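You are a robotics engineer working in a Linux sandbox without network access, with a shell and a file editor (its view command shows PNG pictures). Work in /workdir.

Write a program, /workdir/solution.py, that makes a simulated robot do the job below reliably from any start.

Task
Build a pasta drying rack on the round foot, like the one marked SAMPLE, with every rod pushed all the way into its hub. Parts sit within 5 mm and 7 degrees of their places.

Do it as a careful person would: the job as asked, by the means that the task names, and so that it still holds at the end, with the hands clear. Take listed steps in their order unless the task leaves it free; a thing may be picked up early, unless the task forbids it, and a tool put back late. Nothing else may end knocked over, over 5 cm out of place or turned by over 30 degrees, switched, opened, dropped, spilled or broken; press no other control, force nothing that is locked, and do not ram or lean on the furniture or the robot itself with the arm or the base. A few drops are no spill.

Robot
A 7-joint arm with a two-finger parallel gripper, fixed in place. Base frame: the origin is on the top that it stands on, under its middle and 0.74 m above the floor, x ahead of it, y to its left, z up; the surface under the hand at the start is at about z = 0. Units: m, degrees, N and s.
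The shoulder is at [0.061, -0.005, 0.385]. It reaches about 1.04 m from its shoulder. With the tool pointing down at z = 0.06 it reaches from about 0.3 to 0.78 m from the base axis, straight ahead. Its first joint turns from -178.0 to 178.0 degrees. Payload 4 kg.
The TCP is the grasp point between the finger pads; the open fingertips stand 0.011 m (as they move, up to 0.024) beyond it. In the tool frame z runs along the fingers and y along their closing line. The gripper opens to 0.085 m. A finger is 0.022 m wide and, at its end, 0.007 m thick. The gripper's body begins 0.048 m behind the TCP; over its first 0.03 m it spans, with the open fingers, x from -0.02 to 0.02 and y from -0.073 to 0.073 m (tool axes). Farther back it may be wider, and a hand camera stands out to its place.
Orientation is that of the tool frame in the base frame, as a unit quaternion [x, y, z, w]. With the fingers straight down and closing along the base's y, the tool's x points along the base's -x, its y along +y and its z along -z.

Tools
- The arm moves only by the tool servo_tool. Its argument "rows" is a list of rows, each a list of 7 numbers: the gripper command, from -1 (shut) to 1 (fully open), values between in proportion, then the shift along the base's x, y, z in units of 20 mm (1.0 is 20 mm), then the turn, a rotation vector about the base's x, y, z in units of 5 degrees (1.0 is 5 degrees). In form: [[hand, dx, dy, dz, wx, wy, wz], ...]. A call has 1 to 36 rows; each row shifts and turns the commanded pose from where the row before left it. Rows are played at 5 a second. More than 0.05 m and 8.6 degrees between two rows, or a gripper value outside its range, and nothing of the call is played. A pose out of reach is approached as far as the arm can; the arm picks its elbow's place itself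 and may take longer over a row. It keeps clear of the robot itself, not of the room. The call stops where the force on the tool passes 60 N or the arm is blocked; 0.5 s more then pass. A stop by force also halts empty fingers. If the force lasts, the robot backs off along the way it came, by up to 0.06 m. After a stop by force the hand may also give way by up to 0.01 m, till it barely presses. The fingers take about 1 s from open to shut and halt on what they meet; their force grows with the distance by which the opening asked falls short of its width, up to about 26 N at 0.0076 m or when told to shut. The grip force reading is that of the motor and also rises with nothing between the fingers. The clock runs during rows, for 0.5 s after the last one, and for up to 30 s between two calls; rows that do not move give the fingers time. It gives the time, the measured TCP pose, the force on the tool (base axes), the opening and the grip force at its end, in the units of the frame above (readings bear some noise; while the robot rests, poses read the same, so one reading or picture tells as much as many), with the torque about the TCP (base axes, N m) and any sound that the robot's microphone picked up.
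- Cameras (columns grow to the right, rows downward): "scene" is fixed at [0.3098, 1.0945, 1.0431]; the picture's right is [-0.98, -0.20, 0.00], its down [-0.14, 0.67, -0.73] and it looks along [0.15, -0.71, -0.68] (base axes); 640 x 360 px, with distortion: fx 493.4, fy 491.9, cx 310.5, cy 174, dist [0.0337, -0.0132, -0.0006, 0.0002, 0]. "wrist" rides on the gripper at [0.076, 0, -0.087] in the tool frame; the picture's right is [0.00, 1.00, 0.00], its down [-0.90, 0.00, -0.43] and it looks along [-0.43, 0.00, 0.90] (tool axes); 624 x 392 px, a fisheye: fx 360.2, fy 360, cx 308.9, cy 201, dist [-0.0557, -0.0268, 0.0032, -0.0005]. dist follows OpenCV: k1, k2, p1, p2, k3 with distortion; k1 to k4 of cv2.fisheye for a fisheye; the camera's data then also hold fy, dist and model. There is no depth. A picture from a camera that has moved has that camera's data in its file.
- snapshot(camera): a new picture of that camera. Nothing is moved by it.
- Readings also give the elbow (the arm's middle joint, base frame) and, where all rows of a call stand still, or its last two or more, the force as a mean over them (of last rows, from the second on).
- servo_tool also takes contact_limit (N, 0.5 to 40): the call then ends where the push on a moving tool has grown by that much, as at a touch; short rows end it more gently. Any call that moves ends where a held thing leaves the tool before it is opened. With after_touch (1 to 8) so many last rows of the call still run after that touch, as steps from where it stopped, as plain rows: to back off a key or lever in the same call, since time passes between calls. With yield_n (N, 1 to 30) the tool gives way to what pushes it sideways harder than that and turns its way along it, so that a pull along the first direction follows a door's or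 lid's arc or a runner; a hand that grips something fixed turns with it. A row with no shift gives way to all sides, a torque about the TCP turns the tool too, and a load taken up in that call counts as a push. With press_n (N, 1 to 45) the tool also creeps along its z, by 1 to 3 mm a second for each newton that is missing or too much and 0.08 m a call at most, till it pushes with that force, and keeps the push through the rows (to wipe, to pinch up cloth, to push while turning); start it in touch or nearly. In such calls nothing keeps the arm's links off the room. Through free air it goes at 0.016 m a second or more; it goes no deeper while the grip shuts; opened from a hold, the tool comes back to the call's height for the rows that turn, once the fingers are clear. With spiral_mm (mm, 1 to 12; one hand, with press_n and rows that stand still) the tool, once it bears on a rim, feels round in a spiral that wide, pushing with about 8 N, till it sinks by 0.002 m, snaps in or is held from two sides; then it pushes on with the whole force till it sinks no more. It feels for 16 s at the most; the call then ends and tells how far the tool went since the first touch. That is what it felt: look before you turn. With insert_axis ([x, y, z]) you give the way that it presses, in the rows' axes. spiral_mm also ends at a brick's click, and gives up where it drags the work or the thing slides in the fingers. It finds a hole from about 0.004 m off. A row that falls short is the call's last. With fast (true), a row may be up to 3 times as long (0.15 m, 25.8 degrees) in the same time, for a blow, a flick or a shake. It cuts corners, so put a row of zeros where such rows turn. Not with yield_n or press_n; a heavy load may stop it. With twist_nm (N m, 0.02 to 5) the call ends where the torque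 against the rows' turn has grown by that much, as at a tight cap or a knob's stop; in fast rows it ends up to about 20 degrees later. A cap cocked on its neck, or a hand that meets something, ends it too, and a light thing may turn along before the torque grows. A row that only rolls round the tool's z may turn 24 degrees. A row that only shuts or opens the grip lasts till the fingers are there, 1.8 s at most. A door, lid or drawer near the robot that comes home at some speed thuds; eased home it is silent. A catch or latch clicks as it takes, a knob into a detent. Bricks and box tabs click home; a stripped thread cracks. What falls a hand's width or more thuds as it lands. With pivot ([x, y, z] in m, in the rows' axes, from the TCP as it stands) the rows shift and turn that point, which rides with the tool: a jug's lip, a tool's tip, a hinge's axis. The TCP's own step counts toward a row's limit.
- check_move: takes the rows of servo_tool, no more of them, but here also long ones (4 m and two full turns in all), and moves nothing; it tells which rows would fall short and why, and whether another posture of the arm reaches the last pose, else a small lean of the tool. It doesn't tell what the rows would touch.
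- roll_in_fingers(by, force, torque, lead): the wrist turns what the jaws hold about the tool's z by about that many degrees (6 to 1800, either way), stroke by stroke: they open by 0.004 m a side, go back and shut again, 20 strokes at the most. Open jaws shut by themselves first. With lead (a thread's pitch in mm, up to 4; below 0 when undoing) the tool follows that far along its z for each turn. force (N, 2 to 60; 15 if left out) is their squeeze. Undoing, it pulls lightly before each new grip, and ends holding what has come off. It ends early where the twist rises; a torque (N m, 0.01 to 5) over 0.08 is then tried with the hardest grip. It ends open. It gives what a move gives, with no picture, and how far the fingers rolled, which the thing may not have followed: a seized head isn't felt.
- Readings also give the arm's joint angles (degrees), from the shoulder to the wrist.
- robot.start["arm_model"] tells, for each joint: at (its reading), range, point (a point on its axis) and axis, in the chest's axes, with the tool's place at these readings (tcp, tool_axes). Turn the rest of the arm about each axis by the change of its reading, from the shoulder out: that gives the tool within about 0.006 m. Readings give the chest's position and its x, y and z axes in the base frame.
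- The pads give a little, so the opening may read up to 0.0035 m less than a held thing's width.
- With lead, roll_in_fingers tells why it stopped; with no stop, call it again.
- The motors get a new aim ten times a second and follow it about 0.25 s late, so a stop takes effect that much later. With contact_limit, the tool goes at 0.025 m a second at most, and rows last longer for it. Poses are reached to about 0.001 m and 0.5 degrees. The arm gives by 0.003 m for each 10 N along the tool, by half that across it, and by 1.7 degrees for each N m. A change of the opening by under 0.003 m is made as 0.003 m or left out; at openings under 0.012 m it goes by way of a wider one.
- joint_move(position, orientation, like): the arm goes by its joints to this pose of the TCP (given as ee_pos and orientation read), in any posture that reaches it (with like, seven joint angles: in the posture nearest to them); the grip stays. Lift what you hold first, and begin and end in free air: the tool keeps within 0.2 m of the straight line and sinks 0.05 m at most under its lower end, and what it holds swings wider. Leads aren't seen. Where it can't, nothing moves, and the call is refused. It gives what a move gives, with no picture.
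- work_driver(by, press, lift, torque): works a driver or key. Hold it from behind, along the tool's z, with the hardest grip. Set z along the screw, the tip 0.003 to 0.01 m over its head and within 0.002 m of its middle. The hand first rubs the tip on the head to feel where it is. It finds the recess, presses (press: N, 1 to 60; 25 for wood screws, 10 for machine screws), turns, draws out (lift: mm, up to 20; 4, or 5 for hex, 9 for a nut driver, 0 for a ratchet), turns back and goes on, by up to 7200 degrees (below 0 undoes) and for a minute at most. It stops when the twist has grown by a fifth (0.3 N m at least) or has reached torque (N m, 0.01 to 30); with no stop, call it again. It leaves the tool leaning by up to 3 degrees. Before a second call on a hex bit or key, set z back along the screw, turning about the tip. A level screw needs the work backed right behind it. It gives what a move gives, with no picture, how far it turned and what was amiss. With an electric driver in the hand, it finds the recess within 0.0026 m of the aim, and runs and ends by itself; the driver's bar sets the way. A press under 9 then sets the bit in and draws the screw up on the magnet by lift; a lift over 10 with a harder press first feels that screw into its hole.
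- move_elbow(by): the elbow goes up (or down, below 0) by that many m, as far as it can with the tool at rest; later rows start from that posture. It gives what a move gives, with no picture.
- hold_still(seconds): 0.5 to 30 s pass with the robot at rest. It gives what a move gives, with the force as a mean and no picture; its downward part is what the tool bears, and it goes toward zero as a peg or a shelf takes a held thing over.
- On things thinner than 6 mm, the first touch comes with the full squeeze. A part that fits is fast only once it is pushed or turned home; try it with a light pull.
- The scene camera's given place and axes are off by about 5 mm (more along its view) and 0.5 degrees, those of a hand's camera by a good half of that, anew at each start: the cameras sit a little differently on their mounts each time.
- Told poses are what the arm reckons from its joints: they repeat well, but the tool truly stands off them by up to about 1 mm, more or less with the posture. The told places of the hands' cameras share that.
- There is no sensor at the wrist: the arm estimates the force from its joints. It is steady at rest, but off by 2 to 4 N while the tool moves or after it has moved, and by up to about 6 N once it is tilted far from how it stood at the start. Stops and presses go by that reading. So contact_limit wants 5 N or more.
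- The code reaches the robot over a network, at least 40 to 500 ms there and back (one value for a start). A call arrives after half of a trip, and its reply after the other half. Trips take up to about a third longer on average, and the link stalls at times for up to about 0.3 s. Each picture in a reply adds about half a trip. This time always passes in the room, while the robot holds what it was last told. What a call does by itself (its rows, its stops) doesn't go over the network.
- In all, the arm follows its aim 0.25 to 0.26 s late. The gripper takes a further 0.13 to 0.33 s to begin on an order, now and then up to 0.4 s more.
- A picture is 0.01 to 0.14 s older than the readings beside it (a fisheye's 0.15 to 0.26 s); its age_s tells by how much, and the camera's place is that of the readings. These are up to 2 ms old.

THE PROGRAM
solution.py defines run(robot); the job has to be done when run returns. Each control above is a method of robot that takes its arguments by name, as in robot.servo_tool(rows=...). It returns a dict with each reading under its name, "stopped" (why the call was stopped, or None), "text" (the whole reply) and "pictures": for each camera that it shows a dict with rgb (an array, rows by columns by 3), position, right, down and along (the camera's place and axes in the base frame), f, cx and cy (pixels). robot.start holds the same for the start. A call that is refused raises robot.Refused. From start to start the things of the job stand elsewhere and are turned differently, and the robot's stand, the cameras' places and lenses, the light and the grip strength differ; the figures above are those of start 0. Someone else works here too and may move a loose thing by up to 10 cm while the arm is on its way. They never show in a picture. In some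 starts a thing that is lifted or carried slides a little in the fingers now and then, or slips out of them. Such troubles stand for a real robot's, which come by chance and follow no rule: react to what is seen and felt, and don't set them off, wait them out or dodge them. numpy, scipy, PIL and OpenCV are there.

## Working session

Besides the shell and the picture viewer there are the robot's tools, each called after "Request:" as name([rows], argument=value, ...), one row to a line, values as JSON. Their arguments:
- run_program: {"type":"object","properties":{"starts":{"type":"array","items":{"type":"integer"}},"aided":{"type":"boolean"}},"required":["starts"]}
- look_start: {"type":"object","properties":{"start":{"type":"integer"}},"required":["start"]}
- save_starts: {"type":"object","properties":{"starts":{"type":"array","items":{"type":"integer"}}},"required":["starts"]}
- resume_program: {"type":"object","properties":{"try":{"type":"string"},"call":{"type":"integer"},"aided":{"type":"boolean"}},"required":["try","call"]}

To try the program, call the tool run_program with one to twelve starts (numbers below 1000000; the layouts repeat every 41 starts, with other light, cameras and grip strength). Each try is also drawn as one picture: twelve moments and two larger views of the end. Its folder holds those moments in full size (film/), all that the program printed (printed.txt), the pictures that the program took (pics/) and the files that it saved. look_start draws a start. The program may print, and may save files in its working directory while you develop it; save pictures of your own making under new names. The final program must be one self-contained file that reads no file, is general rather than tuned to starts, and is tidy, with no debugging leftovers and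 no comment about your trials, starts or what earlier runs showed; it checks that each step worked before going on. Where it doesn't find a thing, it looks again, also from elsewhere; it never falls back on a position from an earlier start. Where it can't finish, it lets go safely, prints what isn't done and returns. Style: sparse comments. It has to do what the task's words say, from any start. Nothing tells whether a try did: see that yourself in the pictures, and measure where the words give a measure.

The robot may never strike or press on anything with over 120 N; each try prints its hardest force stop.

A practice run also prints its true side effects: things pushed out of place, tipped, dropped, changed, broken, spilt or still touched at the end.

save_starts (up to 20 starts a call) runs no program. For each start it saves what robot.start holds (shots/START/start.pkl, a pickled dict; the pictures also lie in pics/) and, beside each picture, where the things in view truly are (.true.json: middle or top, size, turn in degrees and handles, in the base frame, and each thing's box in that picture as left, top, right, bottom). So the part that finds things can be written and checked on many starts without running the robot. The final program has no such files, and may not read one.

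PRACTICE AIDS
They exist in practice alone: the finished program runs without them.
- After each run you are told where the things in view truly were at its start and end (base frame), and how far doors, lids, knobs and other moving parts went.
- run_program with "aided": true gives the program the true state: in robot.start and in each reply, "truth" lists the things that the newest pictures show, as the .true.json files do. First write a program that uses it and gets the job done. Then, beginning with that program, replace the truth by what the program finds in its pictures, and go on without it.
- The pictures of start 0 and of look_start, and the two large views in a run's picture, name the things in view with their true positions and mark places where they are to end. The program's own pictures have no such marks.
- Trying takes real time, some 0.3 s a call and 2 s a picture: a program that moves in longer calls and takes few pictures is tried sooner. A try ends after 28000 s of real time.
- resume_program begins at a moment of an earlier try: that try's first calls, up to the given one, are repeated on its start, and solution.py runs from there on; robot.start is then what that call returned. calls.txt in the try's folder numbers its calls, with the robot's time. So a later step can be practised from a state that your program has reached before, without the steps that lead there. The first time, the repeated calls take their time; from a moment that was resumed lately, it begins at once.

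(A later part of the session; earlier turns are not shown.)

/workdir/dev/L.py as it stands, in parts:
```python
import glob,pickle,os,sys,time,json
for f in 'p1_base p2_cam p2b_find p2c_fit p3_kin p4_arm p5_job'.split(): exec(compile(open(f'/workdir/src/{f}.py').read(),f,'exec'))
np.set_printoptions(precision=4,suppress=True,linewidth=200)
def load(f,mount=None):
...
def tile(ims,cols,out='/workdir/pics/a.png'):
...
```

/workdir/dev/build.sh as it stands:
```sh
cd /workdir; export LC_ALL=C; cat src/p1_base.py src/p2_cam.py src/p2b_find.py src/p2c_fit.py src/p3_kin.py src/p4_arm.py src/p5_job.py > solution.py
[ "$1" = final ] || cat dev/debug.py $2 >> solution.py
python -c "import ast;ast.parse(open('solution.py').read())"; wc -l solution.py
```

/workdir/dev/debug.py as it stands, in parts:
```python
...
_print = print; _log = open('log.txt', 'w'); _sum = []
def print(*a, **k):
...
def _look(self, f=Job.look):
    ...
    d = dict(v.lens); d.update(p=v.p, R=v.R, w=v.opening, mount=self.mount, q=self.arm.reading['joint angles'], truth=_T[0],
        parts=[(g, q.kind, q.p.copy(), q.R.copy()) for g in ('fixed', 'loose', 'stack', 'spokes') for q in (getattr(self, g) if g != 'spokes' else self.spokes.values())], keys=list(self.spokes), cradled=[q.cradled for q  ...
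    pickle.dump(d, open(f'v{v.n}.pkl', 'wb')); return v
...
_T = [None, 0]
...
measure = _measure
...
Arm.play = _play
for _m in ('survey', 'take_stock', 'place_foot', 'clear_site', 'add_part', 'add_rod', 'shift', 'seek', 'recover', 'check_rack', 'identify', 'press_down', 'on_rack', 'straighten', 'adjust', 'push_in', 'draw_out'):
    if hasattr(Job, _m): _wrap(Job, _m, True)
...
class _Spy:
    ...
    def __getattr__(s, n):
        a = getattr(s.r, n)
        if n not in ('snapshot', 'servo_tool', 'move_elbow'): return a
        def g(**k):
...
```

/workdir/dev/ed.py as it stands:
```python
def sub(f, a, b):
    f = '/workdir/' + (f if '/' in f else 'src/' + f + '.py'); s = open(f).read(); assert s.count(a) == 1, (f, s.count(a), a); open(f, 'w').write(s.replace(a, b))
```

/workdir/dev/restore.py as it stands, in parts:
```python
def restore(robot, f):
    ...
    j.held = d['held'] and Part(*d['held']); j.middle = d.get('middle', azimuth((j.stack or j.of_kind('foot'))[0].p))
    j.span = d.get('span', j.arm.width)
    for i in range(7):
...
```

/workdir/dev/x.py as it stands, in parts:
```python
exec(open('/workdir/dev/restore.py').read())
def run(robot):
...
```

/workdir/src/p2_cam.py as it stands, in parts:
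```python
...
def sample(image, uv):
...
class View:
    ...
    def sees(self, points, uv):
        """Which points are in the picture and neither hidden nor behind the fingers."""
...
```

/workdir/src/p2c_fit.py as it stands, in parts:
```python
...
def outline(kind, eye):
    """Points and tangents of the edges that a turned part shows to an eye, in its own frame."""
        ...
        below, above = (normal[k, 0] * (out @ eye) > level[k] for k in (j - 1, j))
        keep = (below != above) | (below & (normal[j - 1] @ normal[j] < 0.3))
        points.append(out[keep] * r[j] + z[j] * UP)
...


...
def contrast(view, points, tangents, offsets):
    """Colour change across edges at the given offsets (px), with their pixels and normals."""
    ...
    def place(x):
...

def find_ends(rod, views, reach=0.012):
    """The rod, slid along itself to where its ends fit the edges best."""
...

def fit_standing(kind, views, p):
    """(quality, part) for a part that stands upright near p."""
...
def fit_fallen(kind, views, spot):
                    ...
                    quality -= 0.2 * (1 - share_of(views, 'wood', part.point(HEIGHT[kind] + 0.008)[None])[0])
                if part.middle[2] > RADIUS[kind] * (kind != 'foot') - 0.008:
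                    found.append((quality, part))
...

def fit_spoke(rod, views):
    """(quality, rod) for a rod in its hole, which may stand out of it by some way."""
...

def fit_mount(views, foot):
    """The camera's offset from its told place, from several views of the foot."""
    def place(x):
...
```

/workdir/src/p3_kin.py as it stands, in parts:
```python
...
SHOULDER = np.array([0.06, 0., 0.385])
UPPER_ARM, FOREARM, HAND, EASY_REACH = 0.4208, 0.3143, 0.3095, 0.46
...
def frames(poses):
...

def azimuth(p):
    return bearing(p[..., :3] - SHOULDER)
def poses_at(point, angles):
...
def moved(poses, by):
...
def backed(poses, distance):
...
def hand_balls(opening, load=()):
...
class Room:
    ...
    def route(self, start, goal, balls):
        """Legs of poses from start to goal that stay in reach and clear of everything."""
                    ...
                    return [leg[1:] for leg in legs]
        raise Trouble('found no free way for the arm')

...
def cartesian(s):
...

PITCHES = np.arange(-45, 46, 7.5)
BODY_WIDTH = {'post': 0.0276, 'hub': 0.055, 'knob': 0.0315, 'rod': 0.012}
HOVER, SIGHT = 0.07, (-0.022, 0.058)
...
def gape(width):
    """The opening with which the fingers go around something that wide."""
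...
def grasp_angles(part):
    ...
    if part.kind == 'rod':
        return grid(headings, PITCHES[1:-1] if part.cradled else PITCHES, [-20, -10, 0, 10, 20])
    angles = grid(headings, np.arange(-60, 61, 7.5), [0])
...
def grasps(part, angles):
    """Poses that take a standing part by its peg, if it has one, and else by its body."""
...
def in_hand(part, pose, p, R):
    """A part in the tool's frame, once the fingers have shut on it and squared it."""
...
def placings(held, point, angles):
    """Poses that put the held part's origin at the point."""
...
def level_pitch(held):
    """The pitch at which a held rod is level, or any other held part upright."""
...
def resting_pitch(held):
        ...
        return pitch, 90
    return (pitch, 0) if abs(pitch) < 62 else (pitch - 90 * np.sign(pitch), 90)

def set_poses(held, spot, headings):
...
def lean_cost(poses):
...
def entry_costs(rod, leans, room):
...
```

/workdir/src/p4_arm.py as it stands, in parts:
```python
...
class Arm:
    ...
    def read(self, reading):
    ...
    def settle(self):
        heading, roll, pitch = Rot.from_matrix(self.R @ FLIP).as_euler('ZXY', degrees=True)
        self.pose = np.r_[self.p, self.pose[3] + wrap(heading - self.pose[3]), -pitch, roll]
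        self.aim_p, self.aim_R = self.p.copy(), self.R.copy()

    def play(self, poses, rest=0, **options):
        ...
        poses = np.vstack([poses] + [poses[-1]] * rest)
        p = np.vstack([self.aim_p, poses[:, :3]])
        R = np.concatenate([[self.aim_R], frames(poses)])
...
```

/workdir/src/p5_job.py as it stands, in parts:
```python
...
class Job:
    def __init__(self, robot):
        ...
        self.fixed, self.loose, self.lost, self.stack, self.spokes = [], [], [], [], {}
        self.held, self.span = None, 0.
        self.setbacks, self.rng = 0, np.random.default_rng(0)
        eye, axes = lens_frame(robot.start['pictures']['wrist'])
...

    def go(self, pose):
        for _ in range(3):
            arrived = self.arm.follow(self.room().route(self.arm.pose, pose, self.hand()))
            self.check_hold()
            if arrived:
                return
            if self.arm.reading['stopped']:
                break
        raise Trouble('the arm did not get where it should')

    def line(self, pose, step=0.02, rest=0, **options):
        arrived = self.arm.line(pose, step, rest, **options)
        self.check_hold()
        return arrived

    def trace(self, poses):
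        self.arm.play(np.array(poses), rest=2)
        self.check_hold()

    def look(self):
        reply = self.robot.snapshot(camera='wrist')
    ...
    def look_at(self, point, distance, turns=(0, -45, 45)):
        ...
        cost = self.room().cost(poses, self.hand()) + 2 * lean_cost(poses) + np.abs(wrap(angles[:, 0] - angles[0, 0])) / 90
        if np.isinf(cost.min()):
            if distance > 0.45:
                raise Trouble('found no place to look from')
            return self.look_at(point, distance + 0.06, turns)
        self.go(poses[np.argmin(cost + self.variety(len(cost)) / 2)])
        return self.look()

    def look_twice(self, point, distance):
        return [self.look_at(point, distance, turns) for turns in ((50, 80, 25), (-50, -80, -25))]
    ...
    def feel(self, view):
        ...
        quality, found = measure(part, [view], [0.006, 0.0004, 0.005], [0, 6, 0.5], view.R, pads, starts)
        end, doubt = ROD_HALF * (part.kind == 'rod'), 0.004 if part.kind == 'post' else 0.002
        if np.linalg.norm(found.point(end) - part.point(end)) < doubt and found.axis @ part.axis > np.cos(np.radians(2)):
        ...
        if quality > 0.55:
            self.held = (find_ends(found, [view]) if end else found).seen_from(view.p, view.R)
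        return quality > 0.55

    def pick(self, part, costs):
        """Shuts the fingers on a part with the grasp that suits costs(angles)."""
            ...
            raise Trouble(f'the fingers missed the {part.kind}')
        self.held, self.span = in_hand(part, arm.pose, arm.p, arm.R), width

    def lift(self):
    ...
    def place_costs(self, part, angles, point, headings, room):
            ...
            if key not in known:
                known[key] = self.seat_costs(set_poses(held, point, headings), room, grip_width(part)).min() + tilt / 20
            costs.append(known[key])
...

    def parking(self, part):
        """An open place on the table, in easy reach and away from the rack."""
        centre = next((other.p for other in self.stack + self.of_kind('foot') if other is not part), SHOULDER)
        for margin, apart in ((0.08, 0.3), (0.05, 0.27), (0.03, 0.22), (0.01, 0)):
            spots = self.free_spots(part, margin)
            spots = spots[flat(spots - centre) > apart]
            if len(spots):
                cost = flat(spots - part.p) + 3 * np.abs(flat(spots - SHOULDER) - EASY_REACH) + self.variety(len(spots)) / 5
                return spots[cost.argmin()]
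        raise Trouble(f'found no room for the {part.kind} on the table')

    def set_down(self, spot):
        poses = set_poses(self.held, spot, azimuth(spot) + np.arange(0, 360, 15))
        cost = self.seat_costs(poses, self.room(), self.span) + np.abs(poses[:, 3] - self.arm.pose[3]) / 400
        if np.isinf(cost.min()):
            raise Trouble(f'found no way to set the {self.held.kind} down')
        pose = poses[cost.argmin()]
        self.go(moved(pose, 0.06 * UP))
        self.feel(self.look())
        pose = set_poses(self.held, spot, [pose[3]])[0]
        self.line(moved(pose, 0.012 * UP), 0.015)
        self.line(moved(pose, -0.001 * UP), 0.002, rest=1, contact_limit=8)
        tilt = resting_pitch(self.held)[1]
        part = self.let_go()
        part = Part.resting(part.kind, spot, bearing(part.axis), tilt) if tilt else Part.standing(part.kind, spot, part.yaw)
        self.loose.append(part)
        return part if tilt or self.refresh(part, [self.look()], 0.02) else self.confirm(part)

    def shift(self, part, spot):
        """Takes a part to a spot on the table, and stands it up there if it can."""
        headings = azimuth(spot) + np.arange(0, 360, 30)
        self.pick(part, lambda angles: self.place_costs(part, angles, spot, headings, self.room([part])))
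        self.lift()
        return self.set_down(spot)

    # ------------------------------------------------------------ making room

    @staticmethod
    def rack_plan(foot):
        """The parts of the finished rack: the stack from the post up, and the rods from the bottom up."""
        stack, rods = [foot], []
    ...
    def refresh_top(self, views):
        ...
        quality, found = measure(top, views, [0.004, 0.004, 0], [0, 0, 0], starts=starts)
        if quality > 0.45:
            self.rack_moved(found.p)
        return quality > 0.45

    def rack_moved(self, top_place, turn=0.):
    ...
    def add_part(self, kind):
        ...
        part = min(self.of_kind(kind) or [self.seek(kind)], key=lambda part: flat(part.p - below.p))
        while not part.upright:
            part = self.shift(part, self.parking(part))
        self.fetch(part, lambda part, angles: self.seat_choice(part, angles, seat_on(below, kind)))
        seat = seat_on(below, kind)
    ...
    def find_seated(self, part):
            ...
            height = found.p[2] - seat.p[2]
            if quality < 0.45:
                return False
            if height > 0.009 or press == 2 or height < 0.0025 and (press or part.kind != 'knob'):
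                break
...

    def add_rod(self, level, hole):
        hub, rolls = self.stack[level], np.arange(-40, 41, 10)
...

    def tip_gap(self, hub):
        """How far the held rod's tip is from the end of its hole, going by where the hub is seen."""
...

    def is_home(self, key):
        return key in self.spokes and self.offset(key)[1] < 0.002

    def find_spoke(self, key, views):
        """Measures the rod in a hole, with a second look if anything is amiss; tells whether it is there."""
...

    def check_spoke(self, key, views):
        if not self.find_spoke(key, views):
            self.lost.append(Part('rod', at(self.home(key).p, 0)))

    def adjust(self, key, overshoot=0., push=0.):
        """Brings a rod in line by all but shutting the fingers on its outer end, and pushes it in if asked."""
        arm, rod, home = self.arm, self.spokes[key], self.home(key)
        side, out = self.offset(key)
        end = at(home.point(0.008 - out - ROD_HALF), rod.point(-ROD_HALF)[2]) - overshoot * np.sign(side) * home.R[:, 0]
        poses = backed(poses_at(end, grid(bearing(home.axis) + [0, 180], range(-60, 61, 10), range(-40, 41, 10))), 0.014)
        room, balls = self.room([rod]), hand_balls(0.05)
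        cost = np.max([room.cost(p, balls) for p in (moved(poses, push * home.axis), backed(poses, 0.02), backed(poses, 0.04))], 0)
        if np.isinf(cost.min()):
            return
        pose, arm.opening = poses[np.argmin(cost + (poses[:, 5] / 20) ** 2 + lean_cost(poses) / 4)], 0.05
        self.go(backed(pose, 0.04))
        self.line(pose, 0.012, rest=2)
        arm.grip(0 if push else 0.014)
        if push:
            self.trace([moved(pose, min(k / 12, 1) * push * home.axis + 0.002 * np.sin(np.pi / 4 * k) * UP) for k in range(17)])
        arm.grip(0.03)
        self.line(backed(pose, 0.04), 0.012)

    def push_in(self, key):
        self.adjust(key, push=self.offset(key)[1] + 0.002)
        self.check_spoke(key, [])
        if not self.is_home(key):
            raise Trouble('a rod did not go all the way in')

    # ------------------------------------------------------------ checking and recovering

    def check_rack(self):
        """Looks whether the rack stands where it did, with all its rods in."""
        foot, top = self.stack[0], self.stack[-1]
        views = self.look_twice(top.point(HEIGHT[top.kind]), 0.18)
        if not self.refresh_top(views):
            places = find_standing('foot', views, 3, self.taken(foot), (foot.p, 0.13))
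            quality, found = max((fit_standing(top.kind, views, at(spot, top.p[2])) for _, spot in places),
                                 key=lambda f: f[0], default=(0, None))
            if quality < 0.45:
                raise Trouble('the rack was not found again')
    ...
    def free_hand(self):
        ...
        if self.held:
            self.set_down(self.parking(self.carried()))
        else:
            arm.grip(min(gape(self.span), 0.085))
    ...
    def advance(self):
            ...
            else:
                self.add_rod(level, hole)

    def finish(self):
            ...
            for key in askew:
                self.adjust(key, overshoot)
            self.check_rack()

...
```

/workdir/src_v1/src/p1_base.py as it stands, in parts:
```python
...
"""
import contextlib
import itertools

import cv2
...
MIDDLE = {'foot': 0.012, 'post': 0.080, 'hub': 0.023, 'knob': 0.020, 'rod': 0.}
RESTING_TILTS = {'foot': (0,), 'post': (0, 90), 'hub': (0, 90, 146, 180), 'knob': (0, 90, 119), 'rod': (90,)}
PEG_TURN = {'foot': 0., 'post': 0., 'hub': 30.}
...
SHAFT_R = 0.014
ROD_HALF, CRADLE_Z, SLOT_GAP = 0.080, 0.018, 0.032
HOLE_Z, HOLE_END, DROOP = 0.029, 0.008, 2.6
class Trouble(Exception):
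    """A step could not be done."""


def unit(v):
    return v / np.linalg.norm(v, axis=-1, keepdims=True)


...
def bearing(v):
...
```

View /workdir/pics/a.png

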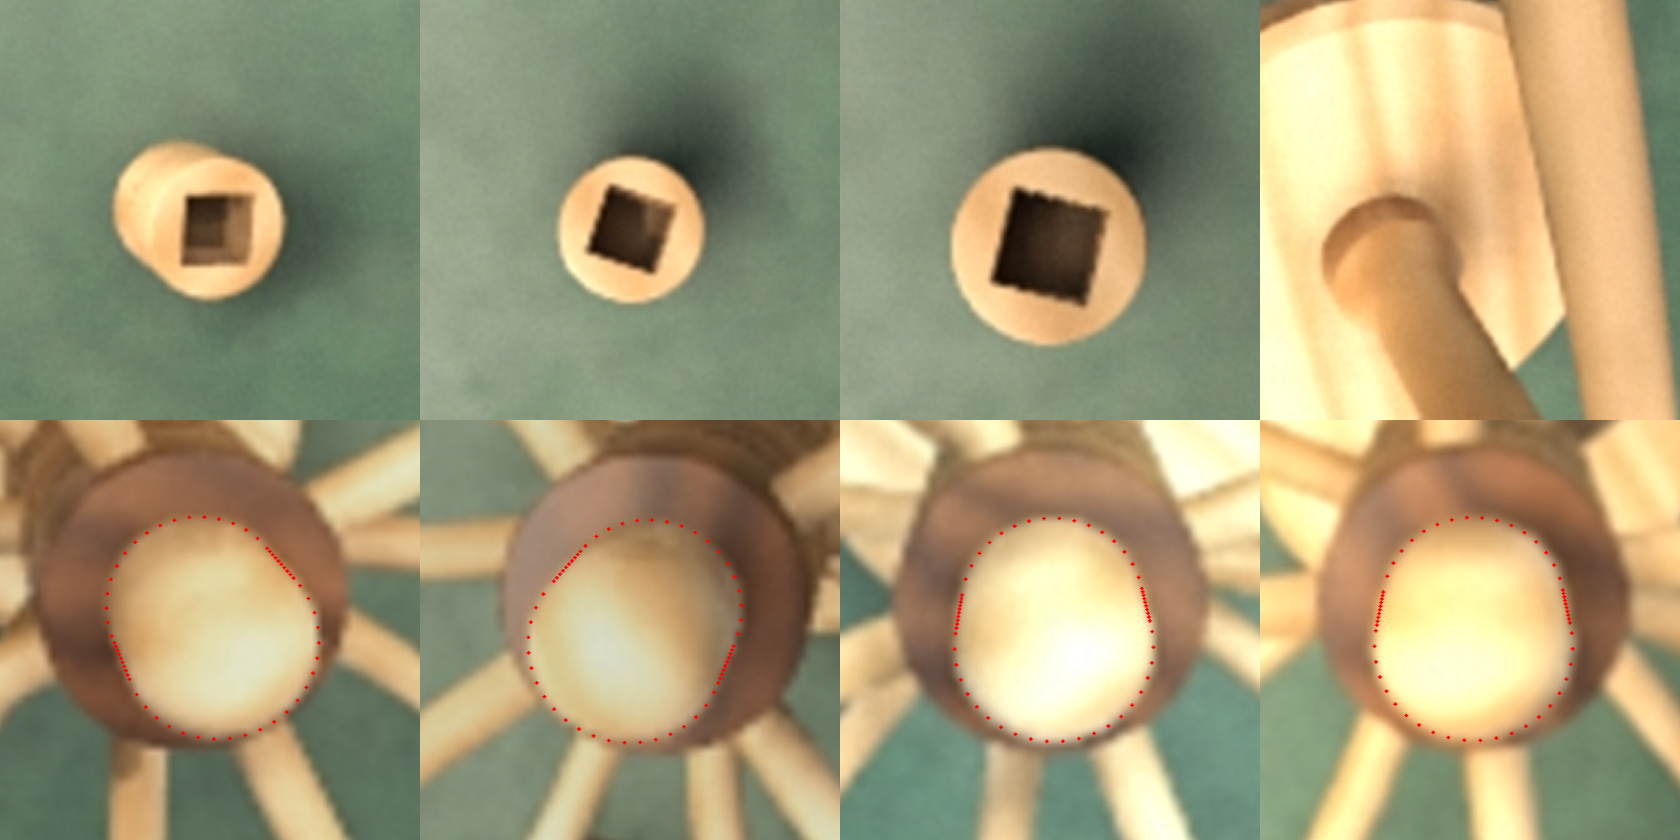

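```bash
cd /workdir && rm -rf src_v2 && cp -r src src_v2 && cat > dev/e1.py <<'E'
exec(open('dev/ed.py').read())
def between(f, a, b, new):
    f = f'/workdir/src/{f}.py'; s = open(f).read(); i = s.index(a); j = s.index(b, i); open(f, 'w').write(s[:i] + new + s[j:])
sub('p1_base', "'knob': (0, 90, 119)", "'knob': (0, 90, 180)")
sub('p2c_fit', "(normal[j - 1] @ normal[j] < 0.3))", "(normal[j - 1] @ normal[j] < (0.8 if kind == 'rod' else 0.3)))")
between('p2c_fit', 'def find_ends', 'def fit_standing', '''def end_shift(rod, views, way, reach=0.012):
    """By how much the rod must slide that way for its ends to fit the edges best."""
    shifts = np.arange(-reach, reach, 0.0002)
    total, count = 0 * shifts, 0 * shifts + 2
    for view in views:
        points, tangents = outline('rod', (view.eye - rod.p) @ rod.R)
        ends = (np.abs(tangents[:, 2]) < 0.9) & (points[:, 2] * (way @ rod.axis) > 0)
        points = (rod.p + shifts[:, None, None] * way + points[ends] @ rod.R.T).reshape(-1, 3)
        edge, uv, _ = contrast(view, points, np.tile(tangents[ends] @ rod.R.T, (len(shifts), 1)), np.zeros(1))
        seen = view.sees(points, uv).reshape(len(shifts), -1)
        total += (np.log(edge + 2).reshape(seen.shape) * seen).sum(1)
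        count += seen.sum(1)
    return shifts[np.argmax(total / count * (1 - 0.2 * np.abs(shifts) / reach) - np.abs(shifts))]


''')
between('p2c_fit', 'def fit_spoke', 'def fit_mount', '''def fit_spoke(home, views):
    """(quality, rod) for a rod in its hole. The farther it stands out of it, the more it droops."""
    mouth = home.point(ROD_HALF - 0.01)

    def hanging(out, swing=0.):
        turned = spin(swing * UP) @ spin(-DROOP / (1 - 50 * out) * home.R[:, 0])
        return Part('rod', mouth + turned @ (home.point(-out) - mouth), turned @ home.R)

    views = [view for view in views if view.read(view.wood, hanging(0).point(np.array([[-0.07], [-0.09]])))[1].all()]
    starts = [(0, 0, 0, 0, swing) for swing in (0, 3.5, -3.5)]
    found = [measure(hanging(out), views, [0.001, 0.0005, 0.004], [0.7, 4, 0], home.R, mouth, starts, upto=-0.03)
             for out in (0, 0.006, 0.011) if views]
    quality, rod = max(found, key=lambda f: f[0] - 8 * abs((f[1].p - home.p) @ home.axis), default=(0., home))
    swing = bearing(mouth - rod.point(-ROD_HALF)) - bearing(home.axis)
    rod = hanging(0, swing)
    return quality, hanging(end_shift(rod, views, -rod.axis - 0.4 * UP), swing)


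''')
sub('p2c_fit', "if part.middle[2] > RADIUS[kind] * (kind != 'foot') - 0.008:", "if part.middle[2] > RADIUS[kind] * (kind != 'foot') - 0.008 and (kind == 'rod' or share_of(views, 'wood', part.middle[None])[0]):")
sub('p3_kin', '''def azimuth(p):''', '''def angles_of(R):
    heading, roll, pitch = Rot.from_matrix(R @ FLIP).as_euler('ZXY', degrees=True)
    return np.array([heading, -pitch, roll])


def azimuth(p):''')
sub('p4_arm', '''        heading, roll, pitch = Rot.from_matrix(self.R @ FLIP).as_euler('ZXY', degrees=True)
        self.pose = np.r_[self.p, self.pose[3] + wrap(heading - self.pose[3]), -pitch, roll]
''', '''        self.pose = np.r_[self.p, self.pose[3:] + wrap(angles_of(self.R) - self.pose[3:])]
''')
sub('p4_arm', '''        p = np.vstack([self.aim_p''', '''        poses[:, 3] = self.pose[3] + wrap(np.diff(poses[:, 3], prepend=self.pose[3])).cumsum()
        p = np.vstack([self.aim_p''')
sub('p3_kin', '''        return grid(headings, PITCHES[1:-1] if part.cradled else PITCHES, [-20, -10, 0, 10, 20])''',
 '''        return grid(headings, PITCHES[1:-1], [-20, -10, 0, 10, 20]) if part.cradled else grid(headings, PITCHES, [-5, 0, 5])''')
sub('p5_job', "self.held = (find_ends(found, [view]) if end else found).seen_from(view.p, view.R)", "XXX")
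E
python dev/e1.py; cat > dev/t11.py <<'E'
exec(open('dev/L.py').read())
import re
from multiprocessing import Pool
def one(d):
    L=open(d+'/log.txt').read().split('\n'); out=[]; C={}
    for l in L:
        m=re.match(r'    fit_spoke rod\[(.*?)\]y(\S+) .*?\[(v\d+.*?)\] -> \[([\d.]+),rod\[(.*?)\].*float64\((.*?)\)',l)
        if not m: continue
        ns=tuple(map(int,re.findall(r'\d+',m[3])))
        if ns[0]>200: break
        if ns not in C: C={ns:[load(f'{d}/v{n}.pkl') for n in ns]}
        V=C[ns]; home=Part.lying('rod',np.array(m[1].split(),float)/1e3,float(m[2]))
        T=[t for t in V[-1].d['truth'] if 'rod' in t['name'] and np.linalg.norm(t['centre']-home.p)<.02]
        H=[t for t in V[-1].d['truth'] if 'hub' in t['name'] and np.linalg.norm(t['centre']-home.point(.088))<.01]
        if not T or not H: continue
        true=flat(np.array(T[0]['centre'])-H[0]['centre'])-.088
        q,r=fit_spoke(home,V)
        out.append((d[5:],ns,true*1e3,(flat(np.array(m[5].split(),float)/1e3-home.point(.088))-.088)*1e3,(flat(r.p-home.point(.088))-.088)*1e3,q,(r.p-T[0]['centre'])@home.R[:,0]*1e3))
    return out
R=sum(Pool(2).map(one,['runs/028_start0','runs/028_start3','runs/028_start39','runs/032_start2','runs/032_start9','runs/032_start1']),[])
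for k in (1,2):
    A=np.array([r[2:] for r in R if len(r[1])==k]); ok=A[:,0]<1.5
    print(k,len(A),'home: old',np.percentile(A[ok,1]-A[ok,0],[0,5,50,95,100]).round(1),'new',np.percentile(A[ok,2]-A[ok,0],[0,2,50,98,100]).round(1),'qmin',A[:,3].min().round(2),'lat',np.percentile(A[:,4],[0,5,95,100]).round(1))
    print(A[~ok][:,:3].round(1).T)
E
python dev/t11.py
```

```text
1 59 home: old [-1.1 -0.6  0.9  1.9  2.1] new [-1.1 -0.9  1.5  4.8  7.7] qmin 0.0 lat [-1.8 -0.9  1.1  1.4]
[[4. ]
 [1.2]
 [1.7]]
2 254 home: old [-2.7 -2.  -0.3  1.3  3. ] new [-3.1 -2.3 -0.3  1.8  2.6] qmin 0.0 lat [-2.4 -1.2  1.   1.6]
[[5.9 6.4 6.4 6.  6.  6.  8.3 8.3 8.3 3.1 3.1 9.6 9.6 9.6 3.9 3.9 6.2 6.2 6.2 6.2 4.  4.  4.  4.  4.  3. ]
 [2.5 3.1 3.  3.9 3.6 4.7 4.5 4.  4.6 2.3 2.6 5.2 5.4 6.2 2.9 4.  3.9 5.  4.1 5.1 2.4 3.5 3.  2.6 2.5 2. ]
 [3.  3.2 4.  5.1 3.9 4.9 6.4 5.1 5.4 2.7 2.9 7.4 6.  8.  3.9 4.1 4.7 5.2 4.9 5.4 3.1 3.5 3.1 3.1 3.3 1.9]]
```

```bash
cd /workdir && cat >> dev/ed.py <<'E'
def between(f, a, b, new):
    f = f'/workdir/src/{f}.py'; s = open(f).read(); i = s.index(a); j = s.index(b, i); open(f, 'w').write(s[:i] + new + s[j:])
E
cat > dev/e2.py <<'E'
exec(open('dev/ed.py').read())
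J='p5_job'
sub('p1_base', "import contextlib\n", "import contextlib\nimport functools\n")
sub(J, """        self.held, self.span = None, 0.
""", """        self.slots, self.pushed = [], []
        self.held, self.span, self.slid = None, 0., False
""")
between(J, "    def go(self, pose):", "    def line(self", '''    def go(self, pose):
        for _ in range(3):
            arrived = self.arm.follow(self.room().route(self.arm.pose, pose, self.hand()))
            self.check_hold()
            if arrived:
                return
            if self.arm.reading['stopped']:
                break
        raise Trouble('the arm did not get where it should')

    def go_to_best(self, poses, cost, excuse):
        """Goes to the cheapest of the poses to which a way is found; returns its index."""
        for i in np.argsort(cost)[:4]:
            if np.isfinite(cost[i]):
                with contextlib.suppress(NoWay):
                    self.go(poses[i])
                    return i
        raise NoWay(excuse)

''')
sub('p1_base', '''    """A step could not be done."""
''', '''    """A step could not be done."""


class NoWay(Trouble):
    """The arm cannot get to a place."""
''')
sub('p3_kin', "raise Trouble('found no free way", "raise NoWay('found no free way")
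between(J, "        if np.isinf(cost.min()):\n            if distance > 0.45", "        return self.look()\n\n    def look_twice", '''        try:
            self.go_to_best(poses, cost + self.variety(len(cost)) / 2, 'found no place to look from')
        except NoWay:
            if distance > 0.45:
                raise
            return self.look_at(point, distance + 0.06, turns)
''')
between(J, "        end, doubt = ROD_HALF", "    def pick(self", '''        end, doubt = ROD_HALF * (part.kind == 'rod'), {'post': 0.004, 'rod': 0.0026}.get(part.kind, 0.002)
        if np.linalg.norm(found.point(end) - part.point(end)) < doubt and found.axis @ part.axis > np.cos(np.radians(2.6)):
            found = measure(part, [view], [0.003, 0.0004, 0], [0, 0.3 if end else 1, 0.5], view.R, pads)[1]
        else:
            self.slid = True
        if end:
            found = Part('rod', found.point(end_shift(found, [view], found.axis)), found.R)
        if quality > 0.55:
            self.held = found.seen_from(view.p, view.R)
        return quality > 0.55

''')
sub(J, '''            if np.isinf(cost.min()):
                raise Trouble(f'the {part.kind} is out of reach')
            aimed = grasps(part, angles)[cost.argmin()]
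            arm.opening = min(gape(width) + 0.02, 0.085)
            self.go(backed(aimed, HOVER))
''', '''            poses, arm.opening = grasps(part, angles), min(gape(width) + 0.02, 0.085)
            aimed = poses[self.go_to_best(backed(poses, HOVER), cost, f'the {part.kind} is out of reach')]
''')
sub(J, '''        self.held, self.span = in_hand(part, arm.pose, arm.p, arm.R), width
''', '''        self.held, self.span, self.slid = in_hand(part, arm.pose, arm.p, arm.R), width, False
        if part.cradled:
            self.slots.append(part)
''')
sub(J, ".min() + tilt / 20", ".min() + tilt / 8")
sub('p3_kin', "if abs(pitch) < 62 else", "if abs(pitch) < 66 else")
between(J, "    def parking(self", "    def shift(self", '''    def parking(self, part):
        """An open place on the table, in easy reach and away from the rack and the sample."""
        racks = np.array([other.p for other in self.fixed[:1] + self.stack + self.of_kind('foot') if other is not part])
        for margin, apart in ((0.08, 0.32), (0.05, 0.29), (0.03, 0.26), (0.02, 0.22), (0.01, 0)):
            spots = self.free_spots(part, margin)
            spots = spots[flat(spots[:, None] - racks).min(1) > apart]
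            if len(spots):
                cost = flat(spots - part.p) + 3 * np.abs(flat(spots - SHOULDER) - EASY_REACH) + self.variety(len(spots)) / 5
                return spots[cost.argmin()]
        raise Trouble(f'found no room for the {part.kind} on the table')

    def lower(self, ways):
        """Puts the held part down at the best of the poses ways(held); returns its index and the part."""
        poses = ways(self.held)
        cost = self.seat_costs(poses, self.room(), self.span) + np.abs(poses[:, 3] - self.arm.pose[3]) / 400
        i = self.go_to_best(moved(poses, 0.06 * UP), cost + flat(poses - self.arm.pose), f'found no way to set the {self.held.kind} down')
        self.feel(self.look())
        pose = ways(self.held)[i]
        self.line(moved(pose, 0.012 * UP), 0.015)
        self.line(moved(pose, -0.001 * UP), 0.002, rest=1, contact_limit=8)
        return i, self.let_go()

    def set_down(self, spot):
        _, part = self.lower(lambda held: set_poses(held, spot, azimuth(spot) + np.arange(0, 360, 15)))
        if not part.upright:
            self.loose.append(Part.resting(part.kind, spot, bearing(part.axis), 90))
            return self.loose[-1]
        part = Part.standing(part.kind, spot, part.yaw)
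        self.loose.append(part)
        return part if self.refresh(part, [self.look()], 0.02) else self.confirm(part)

    def slot_poses(self, held):
        """Six poses for each empty slot of the cradles that lay the held rod into it."""
        return np.vstack([placings(held, slot.p + 0.001 * UP, grid(bearing(slot.axis) + [0, 180], [level_pitch(held)], [-10, 0, 10]))
                          for slot in self.slots])

    def put_away(self):
        """Lays a held rod back into a cradle, where it can be gripped well, and anything else on the table."""
        if self.held.kind == 'rod' and self.slots:
            with contextlib.suppress(NoWay):
                self.loose.append(self.slots.pop(self.lower(self.slot_poses)[0] // 6))
                return self.loose[-1]
        return self.set_down(self.parking(self.carried()))

''')
sub(J, '''        while not part.upright:
            part = self.shift(part, self.parking(part))
''', '''        for _ in range(3):
            if not part.upright:
                part = self.shift(part, self.parking(part))
        if not part.upright:
            raise Trouble(f'the {kind} could not be stood up')
''')
sub(J, '''            if quality < 0.45:
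                return False
            if height''', '''            if quality < 0.62:
                return False
            if height''')
sub(J, '''        if quality > 0.45:
            self.rack_moved(found.p)
        return quality > 0.45
''', '''        if quality < (0.58 if top.kind == 'hub' else 0.45):
            return False
        self.rack_moved(found.p)
        return True
''')
between(J, "    def add_rod(self", "    def tip_gap(self", '''    def take_rod(self, home):
        """Picks up a rod in a way that suits its place; a fallen one goes by way of a cradle."""
        by_pitch = entry_costs(home, grid(PITCHES, ROLLS), self.room()).reshape(len(PITCHES), -1).min(1)

        def costs(_, angles):
            return by_pitch[np.searchsorted(PITCHES, angles[:, 1])]

        def rating(rod):
            angles = grasp_angles(rod)
            cost = min((self.pick_costs(rod, angles) + costs(rod, angles)).min(), 99)
            return cost / 4 + 12 * flat(rod.p - self.stack[0].p) - 30 * (not rod.cradled and self.setbacks < 4) + 3 * self.variety(1)[0]

        rod = min(self.of_kind('rod') or [self.seek('rod')], key=rating)
        if not rod.cradled:
            self.pick(rod, lambda angles: np.abs(angles[:, 1] - 7.5) / 10)
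            self.lift()
            rod = self.put_away()
        self.fetch(rod, costs)

    def rod_pose(self, key, angles, out, up=0., side=0., dip=0.):
        """The pose, turned about as the angles say, that holds the rod in line with its hole and that far out."""
        home, nose, R = self.home(key), ROD_HALF - 0.01, frames(np.r_[0, 0, 0, angles])
        R = spin(np.degrees(np.cross(R @ self.held.axis, home.axis - np.radians(dip) * UP))) @ R
        return placings(Part('rod', self.held.point(nose)), home.point(nose - out) + up * UP + side * home.R[:, 0], [angles_of(R)])[0]

    def add_rod(self, key):
        hub, home = self.stack[key[0]], self.home(key)
        self.take_rod(home)
        cost = entry_costs(home, grid([level_pitch(self.held)], ROLLS), self.room())
        if np.isinf(cost.min()):
            raise Trouble('the rod sits badly in the fingers')
        pose_at = functools.partial(self.rod_pose, key, [bearing(home.axis), level_pitch(self.held), ROLLS[cost.argmin()]])
        for side in (0, 0, 0.002, -0.002):
            self.sight(pose_at(*SIGHT))
            if self.slid and self.setbacks % 3 < 2:
                raise Trouble('the rod slid in the fingers')
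            if self.enter_hole(hub, pose_at, side):
                gap = self.push_home(hub, pose_at)
                if gap < 0.009:
                    break
            self.draw_out(hub, pose_at)
        else:
            raise Trouble('a rod did not go into its hole')
        self.line(pose_at(max(gap - 0.001, -0.0005), dip=-1.5), 0.002, rest=1)
        self.let_go()
        view = self.look()
        self.refresh_top([view])
        if gap < 0.0018 and fit_spoke(self.home(key), [view])[0] > 0.5:
            self.spokes[key] = self.home(key)
        elif not self.check_spoke(key, []):
            raise Trouble('a rod did not stay in its hole')

    def enter_hole(self, hub, pose_at, side):
        """Leans the rod's tip on the hub under the hole and slides it up till the hub slips over it."""
        self.line(pose_at(0.034, SIGHT[1] - 0.01))
        self.line(pose_at(0.028, -0.003, side), 0.015, rest=2)
        way = [(out, -3) for out in (24, 20, 17, 15)] + [(15, up) for up in np.arange(-2.5, 3.1, 0.5)] + [(14, 1.5), (13, 0)]
        self.trace([pose_at(out / 1000, up / 1000, side) for out, up in way])
        return self.tip_gap(hub) < 0.0165

    def rock(self, pose_at, start, end, up, swing, dip=1.):
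        """Moves the rod along its hole, rocking it up and down so that it does not bind."""
        outs = np.r_[np.linspace(start, end, 13), np.full(4, end)]
        self.trace([pose_at(out, up + swing * np.sin(np.pi / 4 * k), dip=dip) for k, out in enumerate(outs)])

    def push_home(self, hub, pose_at):
        """Pushes the rod to the end of its hole; returns the gap that is left."""
        start, end = 0.013, -0.002
        for up, swing in ROCKING:
            self.rock(pose_at, start, end, up, swing)
            start, end, gap = 0.004, -0.003, self.tip_gap(hub)
            if gap < 0.0018:
                break
        return gap

    def draw_out(self, hub, pose_at):
        """Draws the rod out of its hole, and lifts it only once the hub has stayed behind."""
        for up, swing in ROCKING[1:] * 2:
            self.rock(pose_at, (pose_at(0.)[:3] - self.arm.p) @ toward(self.arm.pose[3]), 0.022, up, swing, 0.)
            if self.tip_gap(hub) > 0.019:
                break
        self.rock(pose_at, 0.022, 0.04, 0., 0.002, 0.)
        self.line(pose_at(0.04, SIGHT[1] - 0.01))

''')
sub('p3_kin', "PITCHES = np.arange(-45, 46, 7.5)\n", "PITCHES, ROLLS = np.arange(-45, 46, 7.5), np.arange(-40, 41, 10)\nROCKING = ((0.0004, 0.0017), (0.0002, 0.0025), (-0.0012, 0.0025), (0.0018, 0.0025))\n")
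between(J, "    def is_home(self", "    def find_spoke", '''    def is_home(self, key):
        return key in self.spokes and self.offset(key)[1] < 0.002 + 0.0005 * self.pushed.count(key)

''')
between(J, "    def check_spoke(self", "    # ------------------------------------------------------------ checking", '''    def check_spoke(self, key, views):
        if not self.find_spoke(key, views):
            self.lost.append(Part('rod', at(self.home(key).p, 0)))
        return key in self.spokes

    def straddle(self, key, side, travel=0.):
        """Puts the open fingers around the outer end of a rod, that far to the side of its line."""
        rod, home = self.spokes[key], self.home(key)
        end = at(home.point(0.012 - self.offset(key)[1] - ROD_HALF), rod.point(0.012 - ROD_HALF)[2]) + side * home.R[:, 0]
        poses = backed(poses_at(end, grid(bearing(home.axis) + [0, 180], range(-60, 61, 10), ROLLS)), 0.014)
        room, balls, self.arm.opening = self.room([rod]), hand_balls(0.05), 0.05
        cost = np.max([room.cost(p, balls) for p in (moved(poses, travel * (home.axis + UP)), backed(poses, 0.02), backed(poses, 0.04))], 0)
        cost += (poses[:, 5] / 20) ** 2 + lean_cost(poses) / 4
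        self.line(poses[self.go_to_best(backed(poses, 0.04), cost, 'the end of a rod is out of reach')], 0.012, rest=2)

    def unstraddle(self):
        self.held = None
        self.arm.grip(0.03)
        self.line(backed(self.arm.pose, 0.04), 0.012)

    def align(self, key, overshoot):
        """Brings a rod in line by all but shutting the fingers on its outer end."""
        self.straddle(key, -overshoot * np.sign(self.offset(key)[0]))
        self.arm.grip(0.014)
        self.unstraddle()

    def push_in(self, key):
        """Takes a rod that stands out of its hole by the outer end, lifts it level and pushes it home."""
        arm, (side, out) = self.arm, self.offset(key)
        self.straddle(key, 0., out + 0.005)
        if abs(arm.grip(0) - BODY_WIDTH['rod']) > 0.0025:
            raise Trouble('the fingers missed the end of a rod')
        self.held, self.span = hanging(self.home(key), out).seen_from(arm.p, arm.R), BODY_WIDTH['rod']
        pose_at = functools.partial(self.rod_pose, key, arm.pose[3:])
        self.line(pose_at(out, dip=1.), 0.002)
        self.rock(pose_at, out, -0.004, 0., 0.003)
        self.line(pose_at(-0.001, dip=-2.), 0.002, rest=1)
        self.unstraddle()
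        self.pushed.append(key)
        if not (self.check_spoke(key, []) and self.is_home(key)):
            raise Trouble('a rod did not go all the way in')

''')
sub(J, "arm, (side, out) = self.arm, self.offset(key)", "arm, out = self.arm, self.offset(key)[1]")
sub(J, "            self.set_down(self.parking(self.carried()))\n        else:", "            self.put_away()\n        else:")
sub(J, "self.add_rod(level, hole)", "self.add_rod((level, hole))")
sub(J, """                self.adjust(key, overshoot)
""", """                with contextlib.suppress(NoWay):
                    self.align(key, overshoot)
""")
between('p2c_fit', 'def fit_spoke', 'def fit_mount', '''def hanging(home, out, swing=0.):
    """A rod in its hole. The farther it stands out of it, the more it droops."""
    mouth, turned = home.point(NOSE), spin(swing * UP) @ spin(-DROOP / (1 - 50 * out) * home.R[:, 0])
    return Part('rod', mouth + turned @ (home.point(-out) - mouth), turned @ home.R)


def fit_spoke(home, views):
    """(quality, rod) for the rod in a hole."""
    mouth, starts = home.point(NOSE), [(0, 0, 0, 0, swing) for swing in (0, 3.5, -3.5)]
    views = [view for view in views if view.read(view.wood, hanging(home, 0).point(np.array([[-0.07], [-0.09]])))[1].all()]
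    found = [measure(hanging(home, out), views, [0.001, 0.0005, 0.004], [0.7, 4, 0], home.R, mouth, starts, upto=-0.03)
             for out in (0, 0.006, 0.011) if views]
    quality, rod = max(found, key=lambda f: f[0] - 8 * abs((f[1].p - home.p) @ home.axis), default=(0., home))
    swing = bearing(mouth - rod.point(-ROD_HALF)) - bearing(home.axis)
    rod = hanging(home, 0, swing)
    return quality, hanging(home, end_shift(rod, views, -rod.axis - 0.4 * UP), swing)


''')
sub('p1_base', "ROD_HALF, CRADLE_Z, SLOT_GAP = 0.080, 0.018, 0.032", "ROD_HALF, NOSE, CRADLE_Z, SLOT_GAP = 0.080, 0.070, 0.018, 0.032")
sub(J, "home, nose, R = self.home(key), ROD_HALF - 0.01, frames", "home, R = self.home(key), frames")
sub(J, "self.held.point(nose)), home.point(nose - out)", "self.held.point(NOSE)), home.point(NOSE - out)")
sub('dev/debug.py', "'adjust', 'push_in', 'draw_out')", "'align', 'push_in', 'draw_out', 'put_away')")
sub('dev/debug.py', "span=self.span,", "span=self.span, slots=[(q.p, q.R) for q in self.slots],")
sub('dev/debug.py', "'move_elbow'): return a", "'move_elbow', 'joint_move'): return a")
sub('dev/restore.py', "    j.span =", "    j.slots = [Part('rod', *s, cradled=True) for s in d.get('slots', [])]\n    j.span =")
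E
python dev/e2.py && grep -n XXX src/*.py; python - <<'E'
import pickle
for r,n in (('5',228),('2',152),('1',270),('1',248),('9',192)):
    d=pickle.load(open(f'/workdir/runs/032_start{r}/v{n}.pkl','rb')); print(r,n,d['call'],d['q'])
E
head -3 runs/032_start5/calls.txt | cut -c1-200; grep -n "^ *86[0-2]" runs/032_start5/calls.txt | cut -c1-120
```

```text
5 228 861 [70.3, 8.9, 41.9, 106.2, -0.1, 62.3, -49.1]
2 152 541 [-23.4, 45.8, 13.5, 81.9, -12.0, 53.4, -40.9]
1 270 939 [170.1, -37.0, 162.1, 93.4, 29.4, 69.3, 7.4]
1 248 860 [45.6, 45.8, 14.3, 122.2, 40.1, 41.5, -170.2]
9 192 631 [64.7, 24.3, 13.0, 76.3, -5.5, 80.0, -44.9]
1 2.5 s servo_tool
2 5.1 s servo_tool
3 7.8 s servo_tool
860:860 1370.8 s servo_tool
861:861 1370.9 s snapshot
862:862 1372.1 s servo_tool
```

```bash
cd /workdir && cat > dev/x.py <<'E'
exec(open('/workdir/dev/restore.py').read())
def _rods(T):
    hubs=[t for t in T if 'hub' in t['name'] and t['centre'][2]>0.15]; out=[]
    for t in T:
        p=np.array(t['centre'])
        if 'rod' in t['name'] and p[2]>0.15 and hubs:
            c=np.array(min(hubs,key=lambda h:abs(h['centre'][2]-p[2]))['centre']); out.append((round((p[2]-.2)/.046),round(bearing(p-c)),f"{(flat(p-c)-0.088)*1e3:+.0f}"))
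    return ' '.join(f'{l}/{b}:{o}' for l,b,o in sorted(out))
def run(robot):
  try:
    f = min(['032_start5/v228', '032_start2/v152', '032_start1/v270'], key=lambda f: np.linalg.norm(pickle.load(open(f'/workdir/runs/{f}.pkl', 'rb'))['p'] - robot.start['ee_pos']))
    j = restore(_Spy(robot), f'/workdir/runs/{f}.pkl'); a = j.arm; hub = j.stack[-1]
    if 'start5' in f:
        held = j.held; base = functools.partial(j.rod_pose, (4, 1), [a.pose[3], level_pitch(held), round(a.pose[5])])
        gaps = []; tg = j.tip_gap; j.tip_gap = lambda h: (gaps.append(tg(h)), gaps[-1])[1]
        for e in (1.6, 2.8, -1.6, 0, -2.8):
            pose_at = lambda out, up=0., side=0., dip=0.: base(out, up + e / 1e3, side, dip - e * .9)
            j.sight(pose_at(*SIGHT)); lp = level_pitch(j.held); j.held = held; gaps.clear()
            if j.enter_hole(hub, pose_at, 0): j.push_home(hub, pose_at)
            gaps.append(0); j.draw_out(hub, pose_at); j.look()
            print(f'e {e} lp {lp:.1f}', (np.array(gaps) * 1e3).round(1), _rods(_T[0]))
    if 'start2' in f:
        j.look(); print(_rods(_T[0]))
        for key in ((2, 0), (2, 2), (3, 1)):
            try: j.push_in(key)
            except Trouble as t: print(str(t))
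            print(f'{key} {np.round(j.offset(key),4)}', _rods(_T[0]))
    if 'start1' in f:
        def jm(dz):
            q = np.array(a.reading['joint angles']); like = [azimuth(a.p), abs(q[1]), 0, q[3], 0, q[5], q[6]]
            try: a.read(robot.joint_move(position=(a.p + dz * UP).tolist(), orientation=Rot.from_matrix(a.R).as_quat().tolist(), like=[float(x) for x in like])); a.settle(); print('ok', q, a.reading['joint angles']); return True
            except robot.Refused as r: print('no', dz, q, str(r))
        for r in (0.45, 0.38, 0.33):
            j.go(cartesian(np.array([[-30, r, .5, 0, 0, 0]]))[0])
            if jm(0) or jm(0.06): break
  except Exception: print(traceback.format_exc()[-900:])
  _print('\n'.join(_sum))
E
bash dev/build.sh dbg dev/x.py
```

```text
1906 solution.py
```

Request:
resume_program(try="032_start5", call=861, aided=true)

```text
start 5: the program ran to its end; ended at 1435 s after 34 calls; force stops 0; side effects: dryer rod10 is still touched; dryer rod9 does not stay where it was left; dryer hub0 does not stay where it was left; picture: runs/033_start5/film.png
truly, at the start (base frame, m): round rack foot middle [0.275, 0.102, 0.02], turned -169.0 degrees; rack post middle [0.672, 0.036, 0.083], turned -66.0 degrees; rack hub middle [0.564, 0.154, 0.031], turned -52.0 degrees; drying rod middle [0.604, -0.134, 0.018], turned 131.0 degrees; drying rod middle [0.584, -0.111, 0.018], turned 131.0 degrees; drying rod middle [0.563, -0.087, 0.018], turned 131.0 degrees; drying rod middle [0.543, -0.063, 0.018], turned 131.0 degrees; rack hub middle [0.158, 0.24, 0.031], turned 133.0 degrees; drying rod middle [0.522, -0.038, 0.018], turned 131.0 degrees; drying rod middle [0.501, -0.014, 0.018], turned 131.0 degrees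; drying rod middle [0.216, 0.429, 0.018], turned 91.0 degrees; drying rod middle [0.215, 0.461, 0.018], turned 91.0 degrees; rack hub middle [0.264, 0.336, 0.031], turned 116.0 degrees; drying rod middle [0.215, 0.493, 0.018], turned 91.0 degrees; drying rod middle [0.214, 0.525, 0.018], turned 91.0 degrees; drying rod middle [0.213, 0.557, 0.018], turned 91.0 degrees
truly, at the end (base frame, m): round rack foot middle [0.43, 0.165, 0.02], turned -170.0 degrees; rack post middle [0.43, 0.165, 0.107], turned -80.0 degrees; rack hub middle [0.465, 0.154, 0.348], turned 163.0 degrees; drying rod middle [0.22, 0.108, 0.012], turned -48.0 degrees; drying rod middle [0.355, 0.3, 0.006], turned -19.0 degrees; drying rod middle [0.443, 0.077, 0.2], turned -172.0 degrees; drying rod middle [0.411, 0.251, 0.2], turned -153.0 degrees; rack hub middle [0.268, 0.206, 0.031], turned 178.0 degrees; drying rod middle [0.343, 0.146, 0.199], turned 99.0 degrees; drying rod middle [0.517, 0.181, 0.2], turned -78.0 degrees; drying rod middle [0.264, 0.152, 0.006], turned -88.0 degrees; drying rod middle [0.324, 0.2, 0.013], turned -29.0 degrees; rack hub middle [0.43, 0.165, 0.205], turned -170.0 degrees; drying rod middle [0.495, 0.237, 0.349], turned -21.0 degrees; drying rod middle [0.434, 0.071, 0.338], turned -20.0 degrees; drying rod middle [0.368, 0.188, 0.354], turned -110.0 degrees
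e 1.6 lp 7.4 [14.   6.6  0.4  0.  28.2] 0/-170:+0 0/-80:+0 0/10:+0 0/101:+1 1/-142:+0 1/-50:-1 1/40:-0 1/130:+1 2/-111:-0 2/70:+1 3/160:+40
e 2.8 lp 7.4 [15.5 11.9 10.7  1.1  0.  25.3] -1/-178:+80 0/-168:-1 0/-82:+1 0/10:+0 0/101:-1 0/139:-12 3/-110:+1 3/71:+1 3/161:+15
ast):
  File "solution.py", line 1887, in run
    j.sight(pose_at(*SIGHT)); lp = level_pitch(j.held); j.held = held; gaps.clear()
    ~~~~~~~^^^^^^^^^^^^^^^^^
  File "solution.py", line 1419, in sight
    raise Trouble('the rack is not where it was')
<run_path>.Trouble: the rack is not where it was
```

Request:
resume_program(try="032_start2", call=541, aided=true)

```text
start 2: the program ran to its end; ended at 987 s after 40 calls; force stops 0; side effects: none; picture: runs/034_start2/film.png
truly, at the start (base frame, m): round rack foot middle [0.535, -0.095, 0.02], turned 119.0 degrees; rack post middle [0.387, -0.299, 0.083], turned -174.0 degrees; rack hub middle [0.228, 0.108, 0.031], turned -103.0 degrees; drying rod middle [0.516, -0.522, 0.018], turned 72.0 degrees; drying rod middle [0.525, -0.493, 0.018], turned 72.0 degrees; drying rod middle [0.535, -0.463, 0.018], turned 72.0 degrees; drying rod middle [0.545, -0.432, 0.018], turned 72.0 degrees; rack hub middle [0.336, -0.081, 0.031], turned 155.0 degrees; drying rod middle [0.554, -0.402, 0.018], turned 72.0 degrees; drying rod middle [0.564, -0.371, 0.018], turned 72.0 degrees; drying rod middle [0.546, 0.166, 0.018], turned 106.0 degrees; drying rod middle [0.538, 0.197, 0.018], turned 106.0 degrees; rack hub middle [0.665, 0.041, 0.031], turned 78.0 degrees; drying rod middle [0.529, 0.227, 0.018], turned 106.0 degrees; drying rod middle [0.52, 0.258, 0.018], turned 106.0 degrees; drying rod middle [0.512, 0.289,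 0.018], turned 106.0 degrees
truly, at the end (base frame, m): round rack foot middle [0.535, -0.095, 0.02], turned 119.0 degrees; rack post middle [0.535, -0.095, 0.107], turned 119.0 degrees; rack hub middle [0.535, -0.095, 0.297], turned 89.0 degrees; drying rod middle [0.489, -0.17, 0.246], turned -30.0 degrees; drying rod middle [0.525, -0.493, 0.018], turned 72.0 degrees; drying rod middle [0.536, -0.282, 0.006], turned -107.0 degrees; drying rod middle [0.61, -0.141, 0.246], turned 54.0 degrees; rack hub middle [0.535, -0.094, 0.251], turned 59.0 degrees; drying rod middle [0.612, -0.052, 0.2], turned -60.0 degrees; drying rod middle [0.579, -0.171, 0.2], turned -147.0 degrees; drying rod middle [0.491, -0.015, 0.199], turned 28.0 degrees; drying rod middle [0.456, -0.134, 0.2], turned 115.0 degrees; rack hub middle [0.535, -0.095, 0.205], turned -151.0 degrees; drying rod middle [0.46, -0.047, 0.246], turned 57.0 degrees; drying rod middle [0.58, -0.019, 0.247], turned -31.0 degrees; drying rod middle [0.512, 0.289, 0.018], turned 106.0 degrees
0/-155:+1 0/-60:+1 0/29:+0 0/116:+6 1/-121:+1 1/-32:-0 1/58:-0 1/148:+1
(2, 0) [-0.0007  0.0018] 0/-153:+1 0/-59:+3 0/29:-0 0/120:+2 1/-121:+0 1/-32:-0 1/59:-1 1/148:+1
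(2, 2) [-0.     -0.0002] 0/-154:+1 0/-61:+0 0/29:+0 0/119:+3 1/-121:+0 1/-32:+1 1/59:-1 1/148:+1
(3, 1) [ 0.0008 -0.0006] 0/-154:+0 0/-60:-0 0/29:+0 0/119:+3 1/-121:+1 1/-32:+1 1/59:-1 1/148:+1
```

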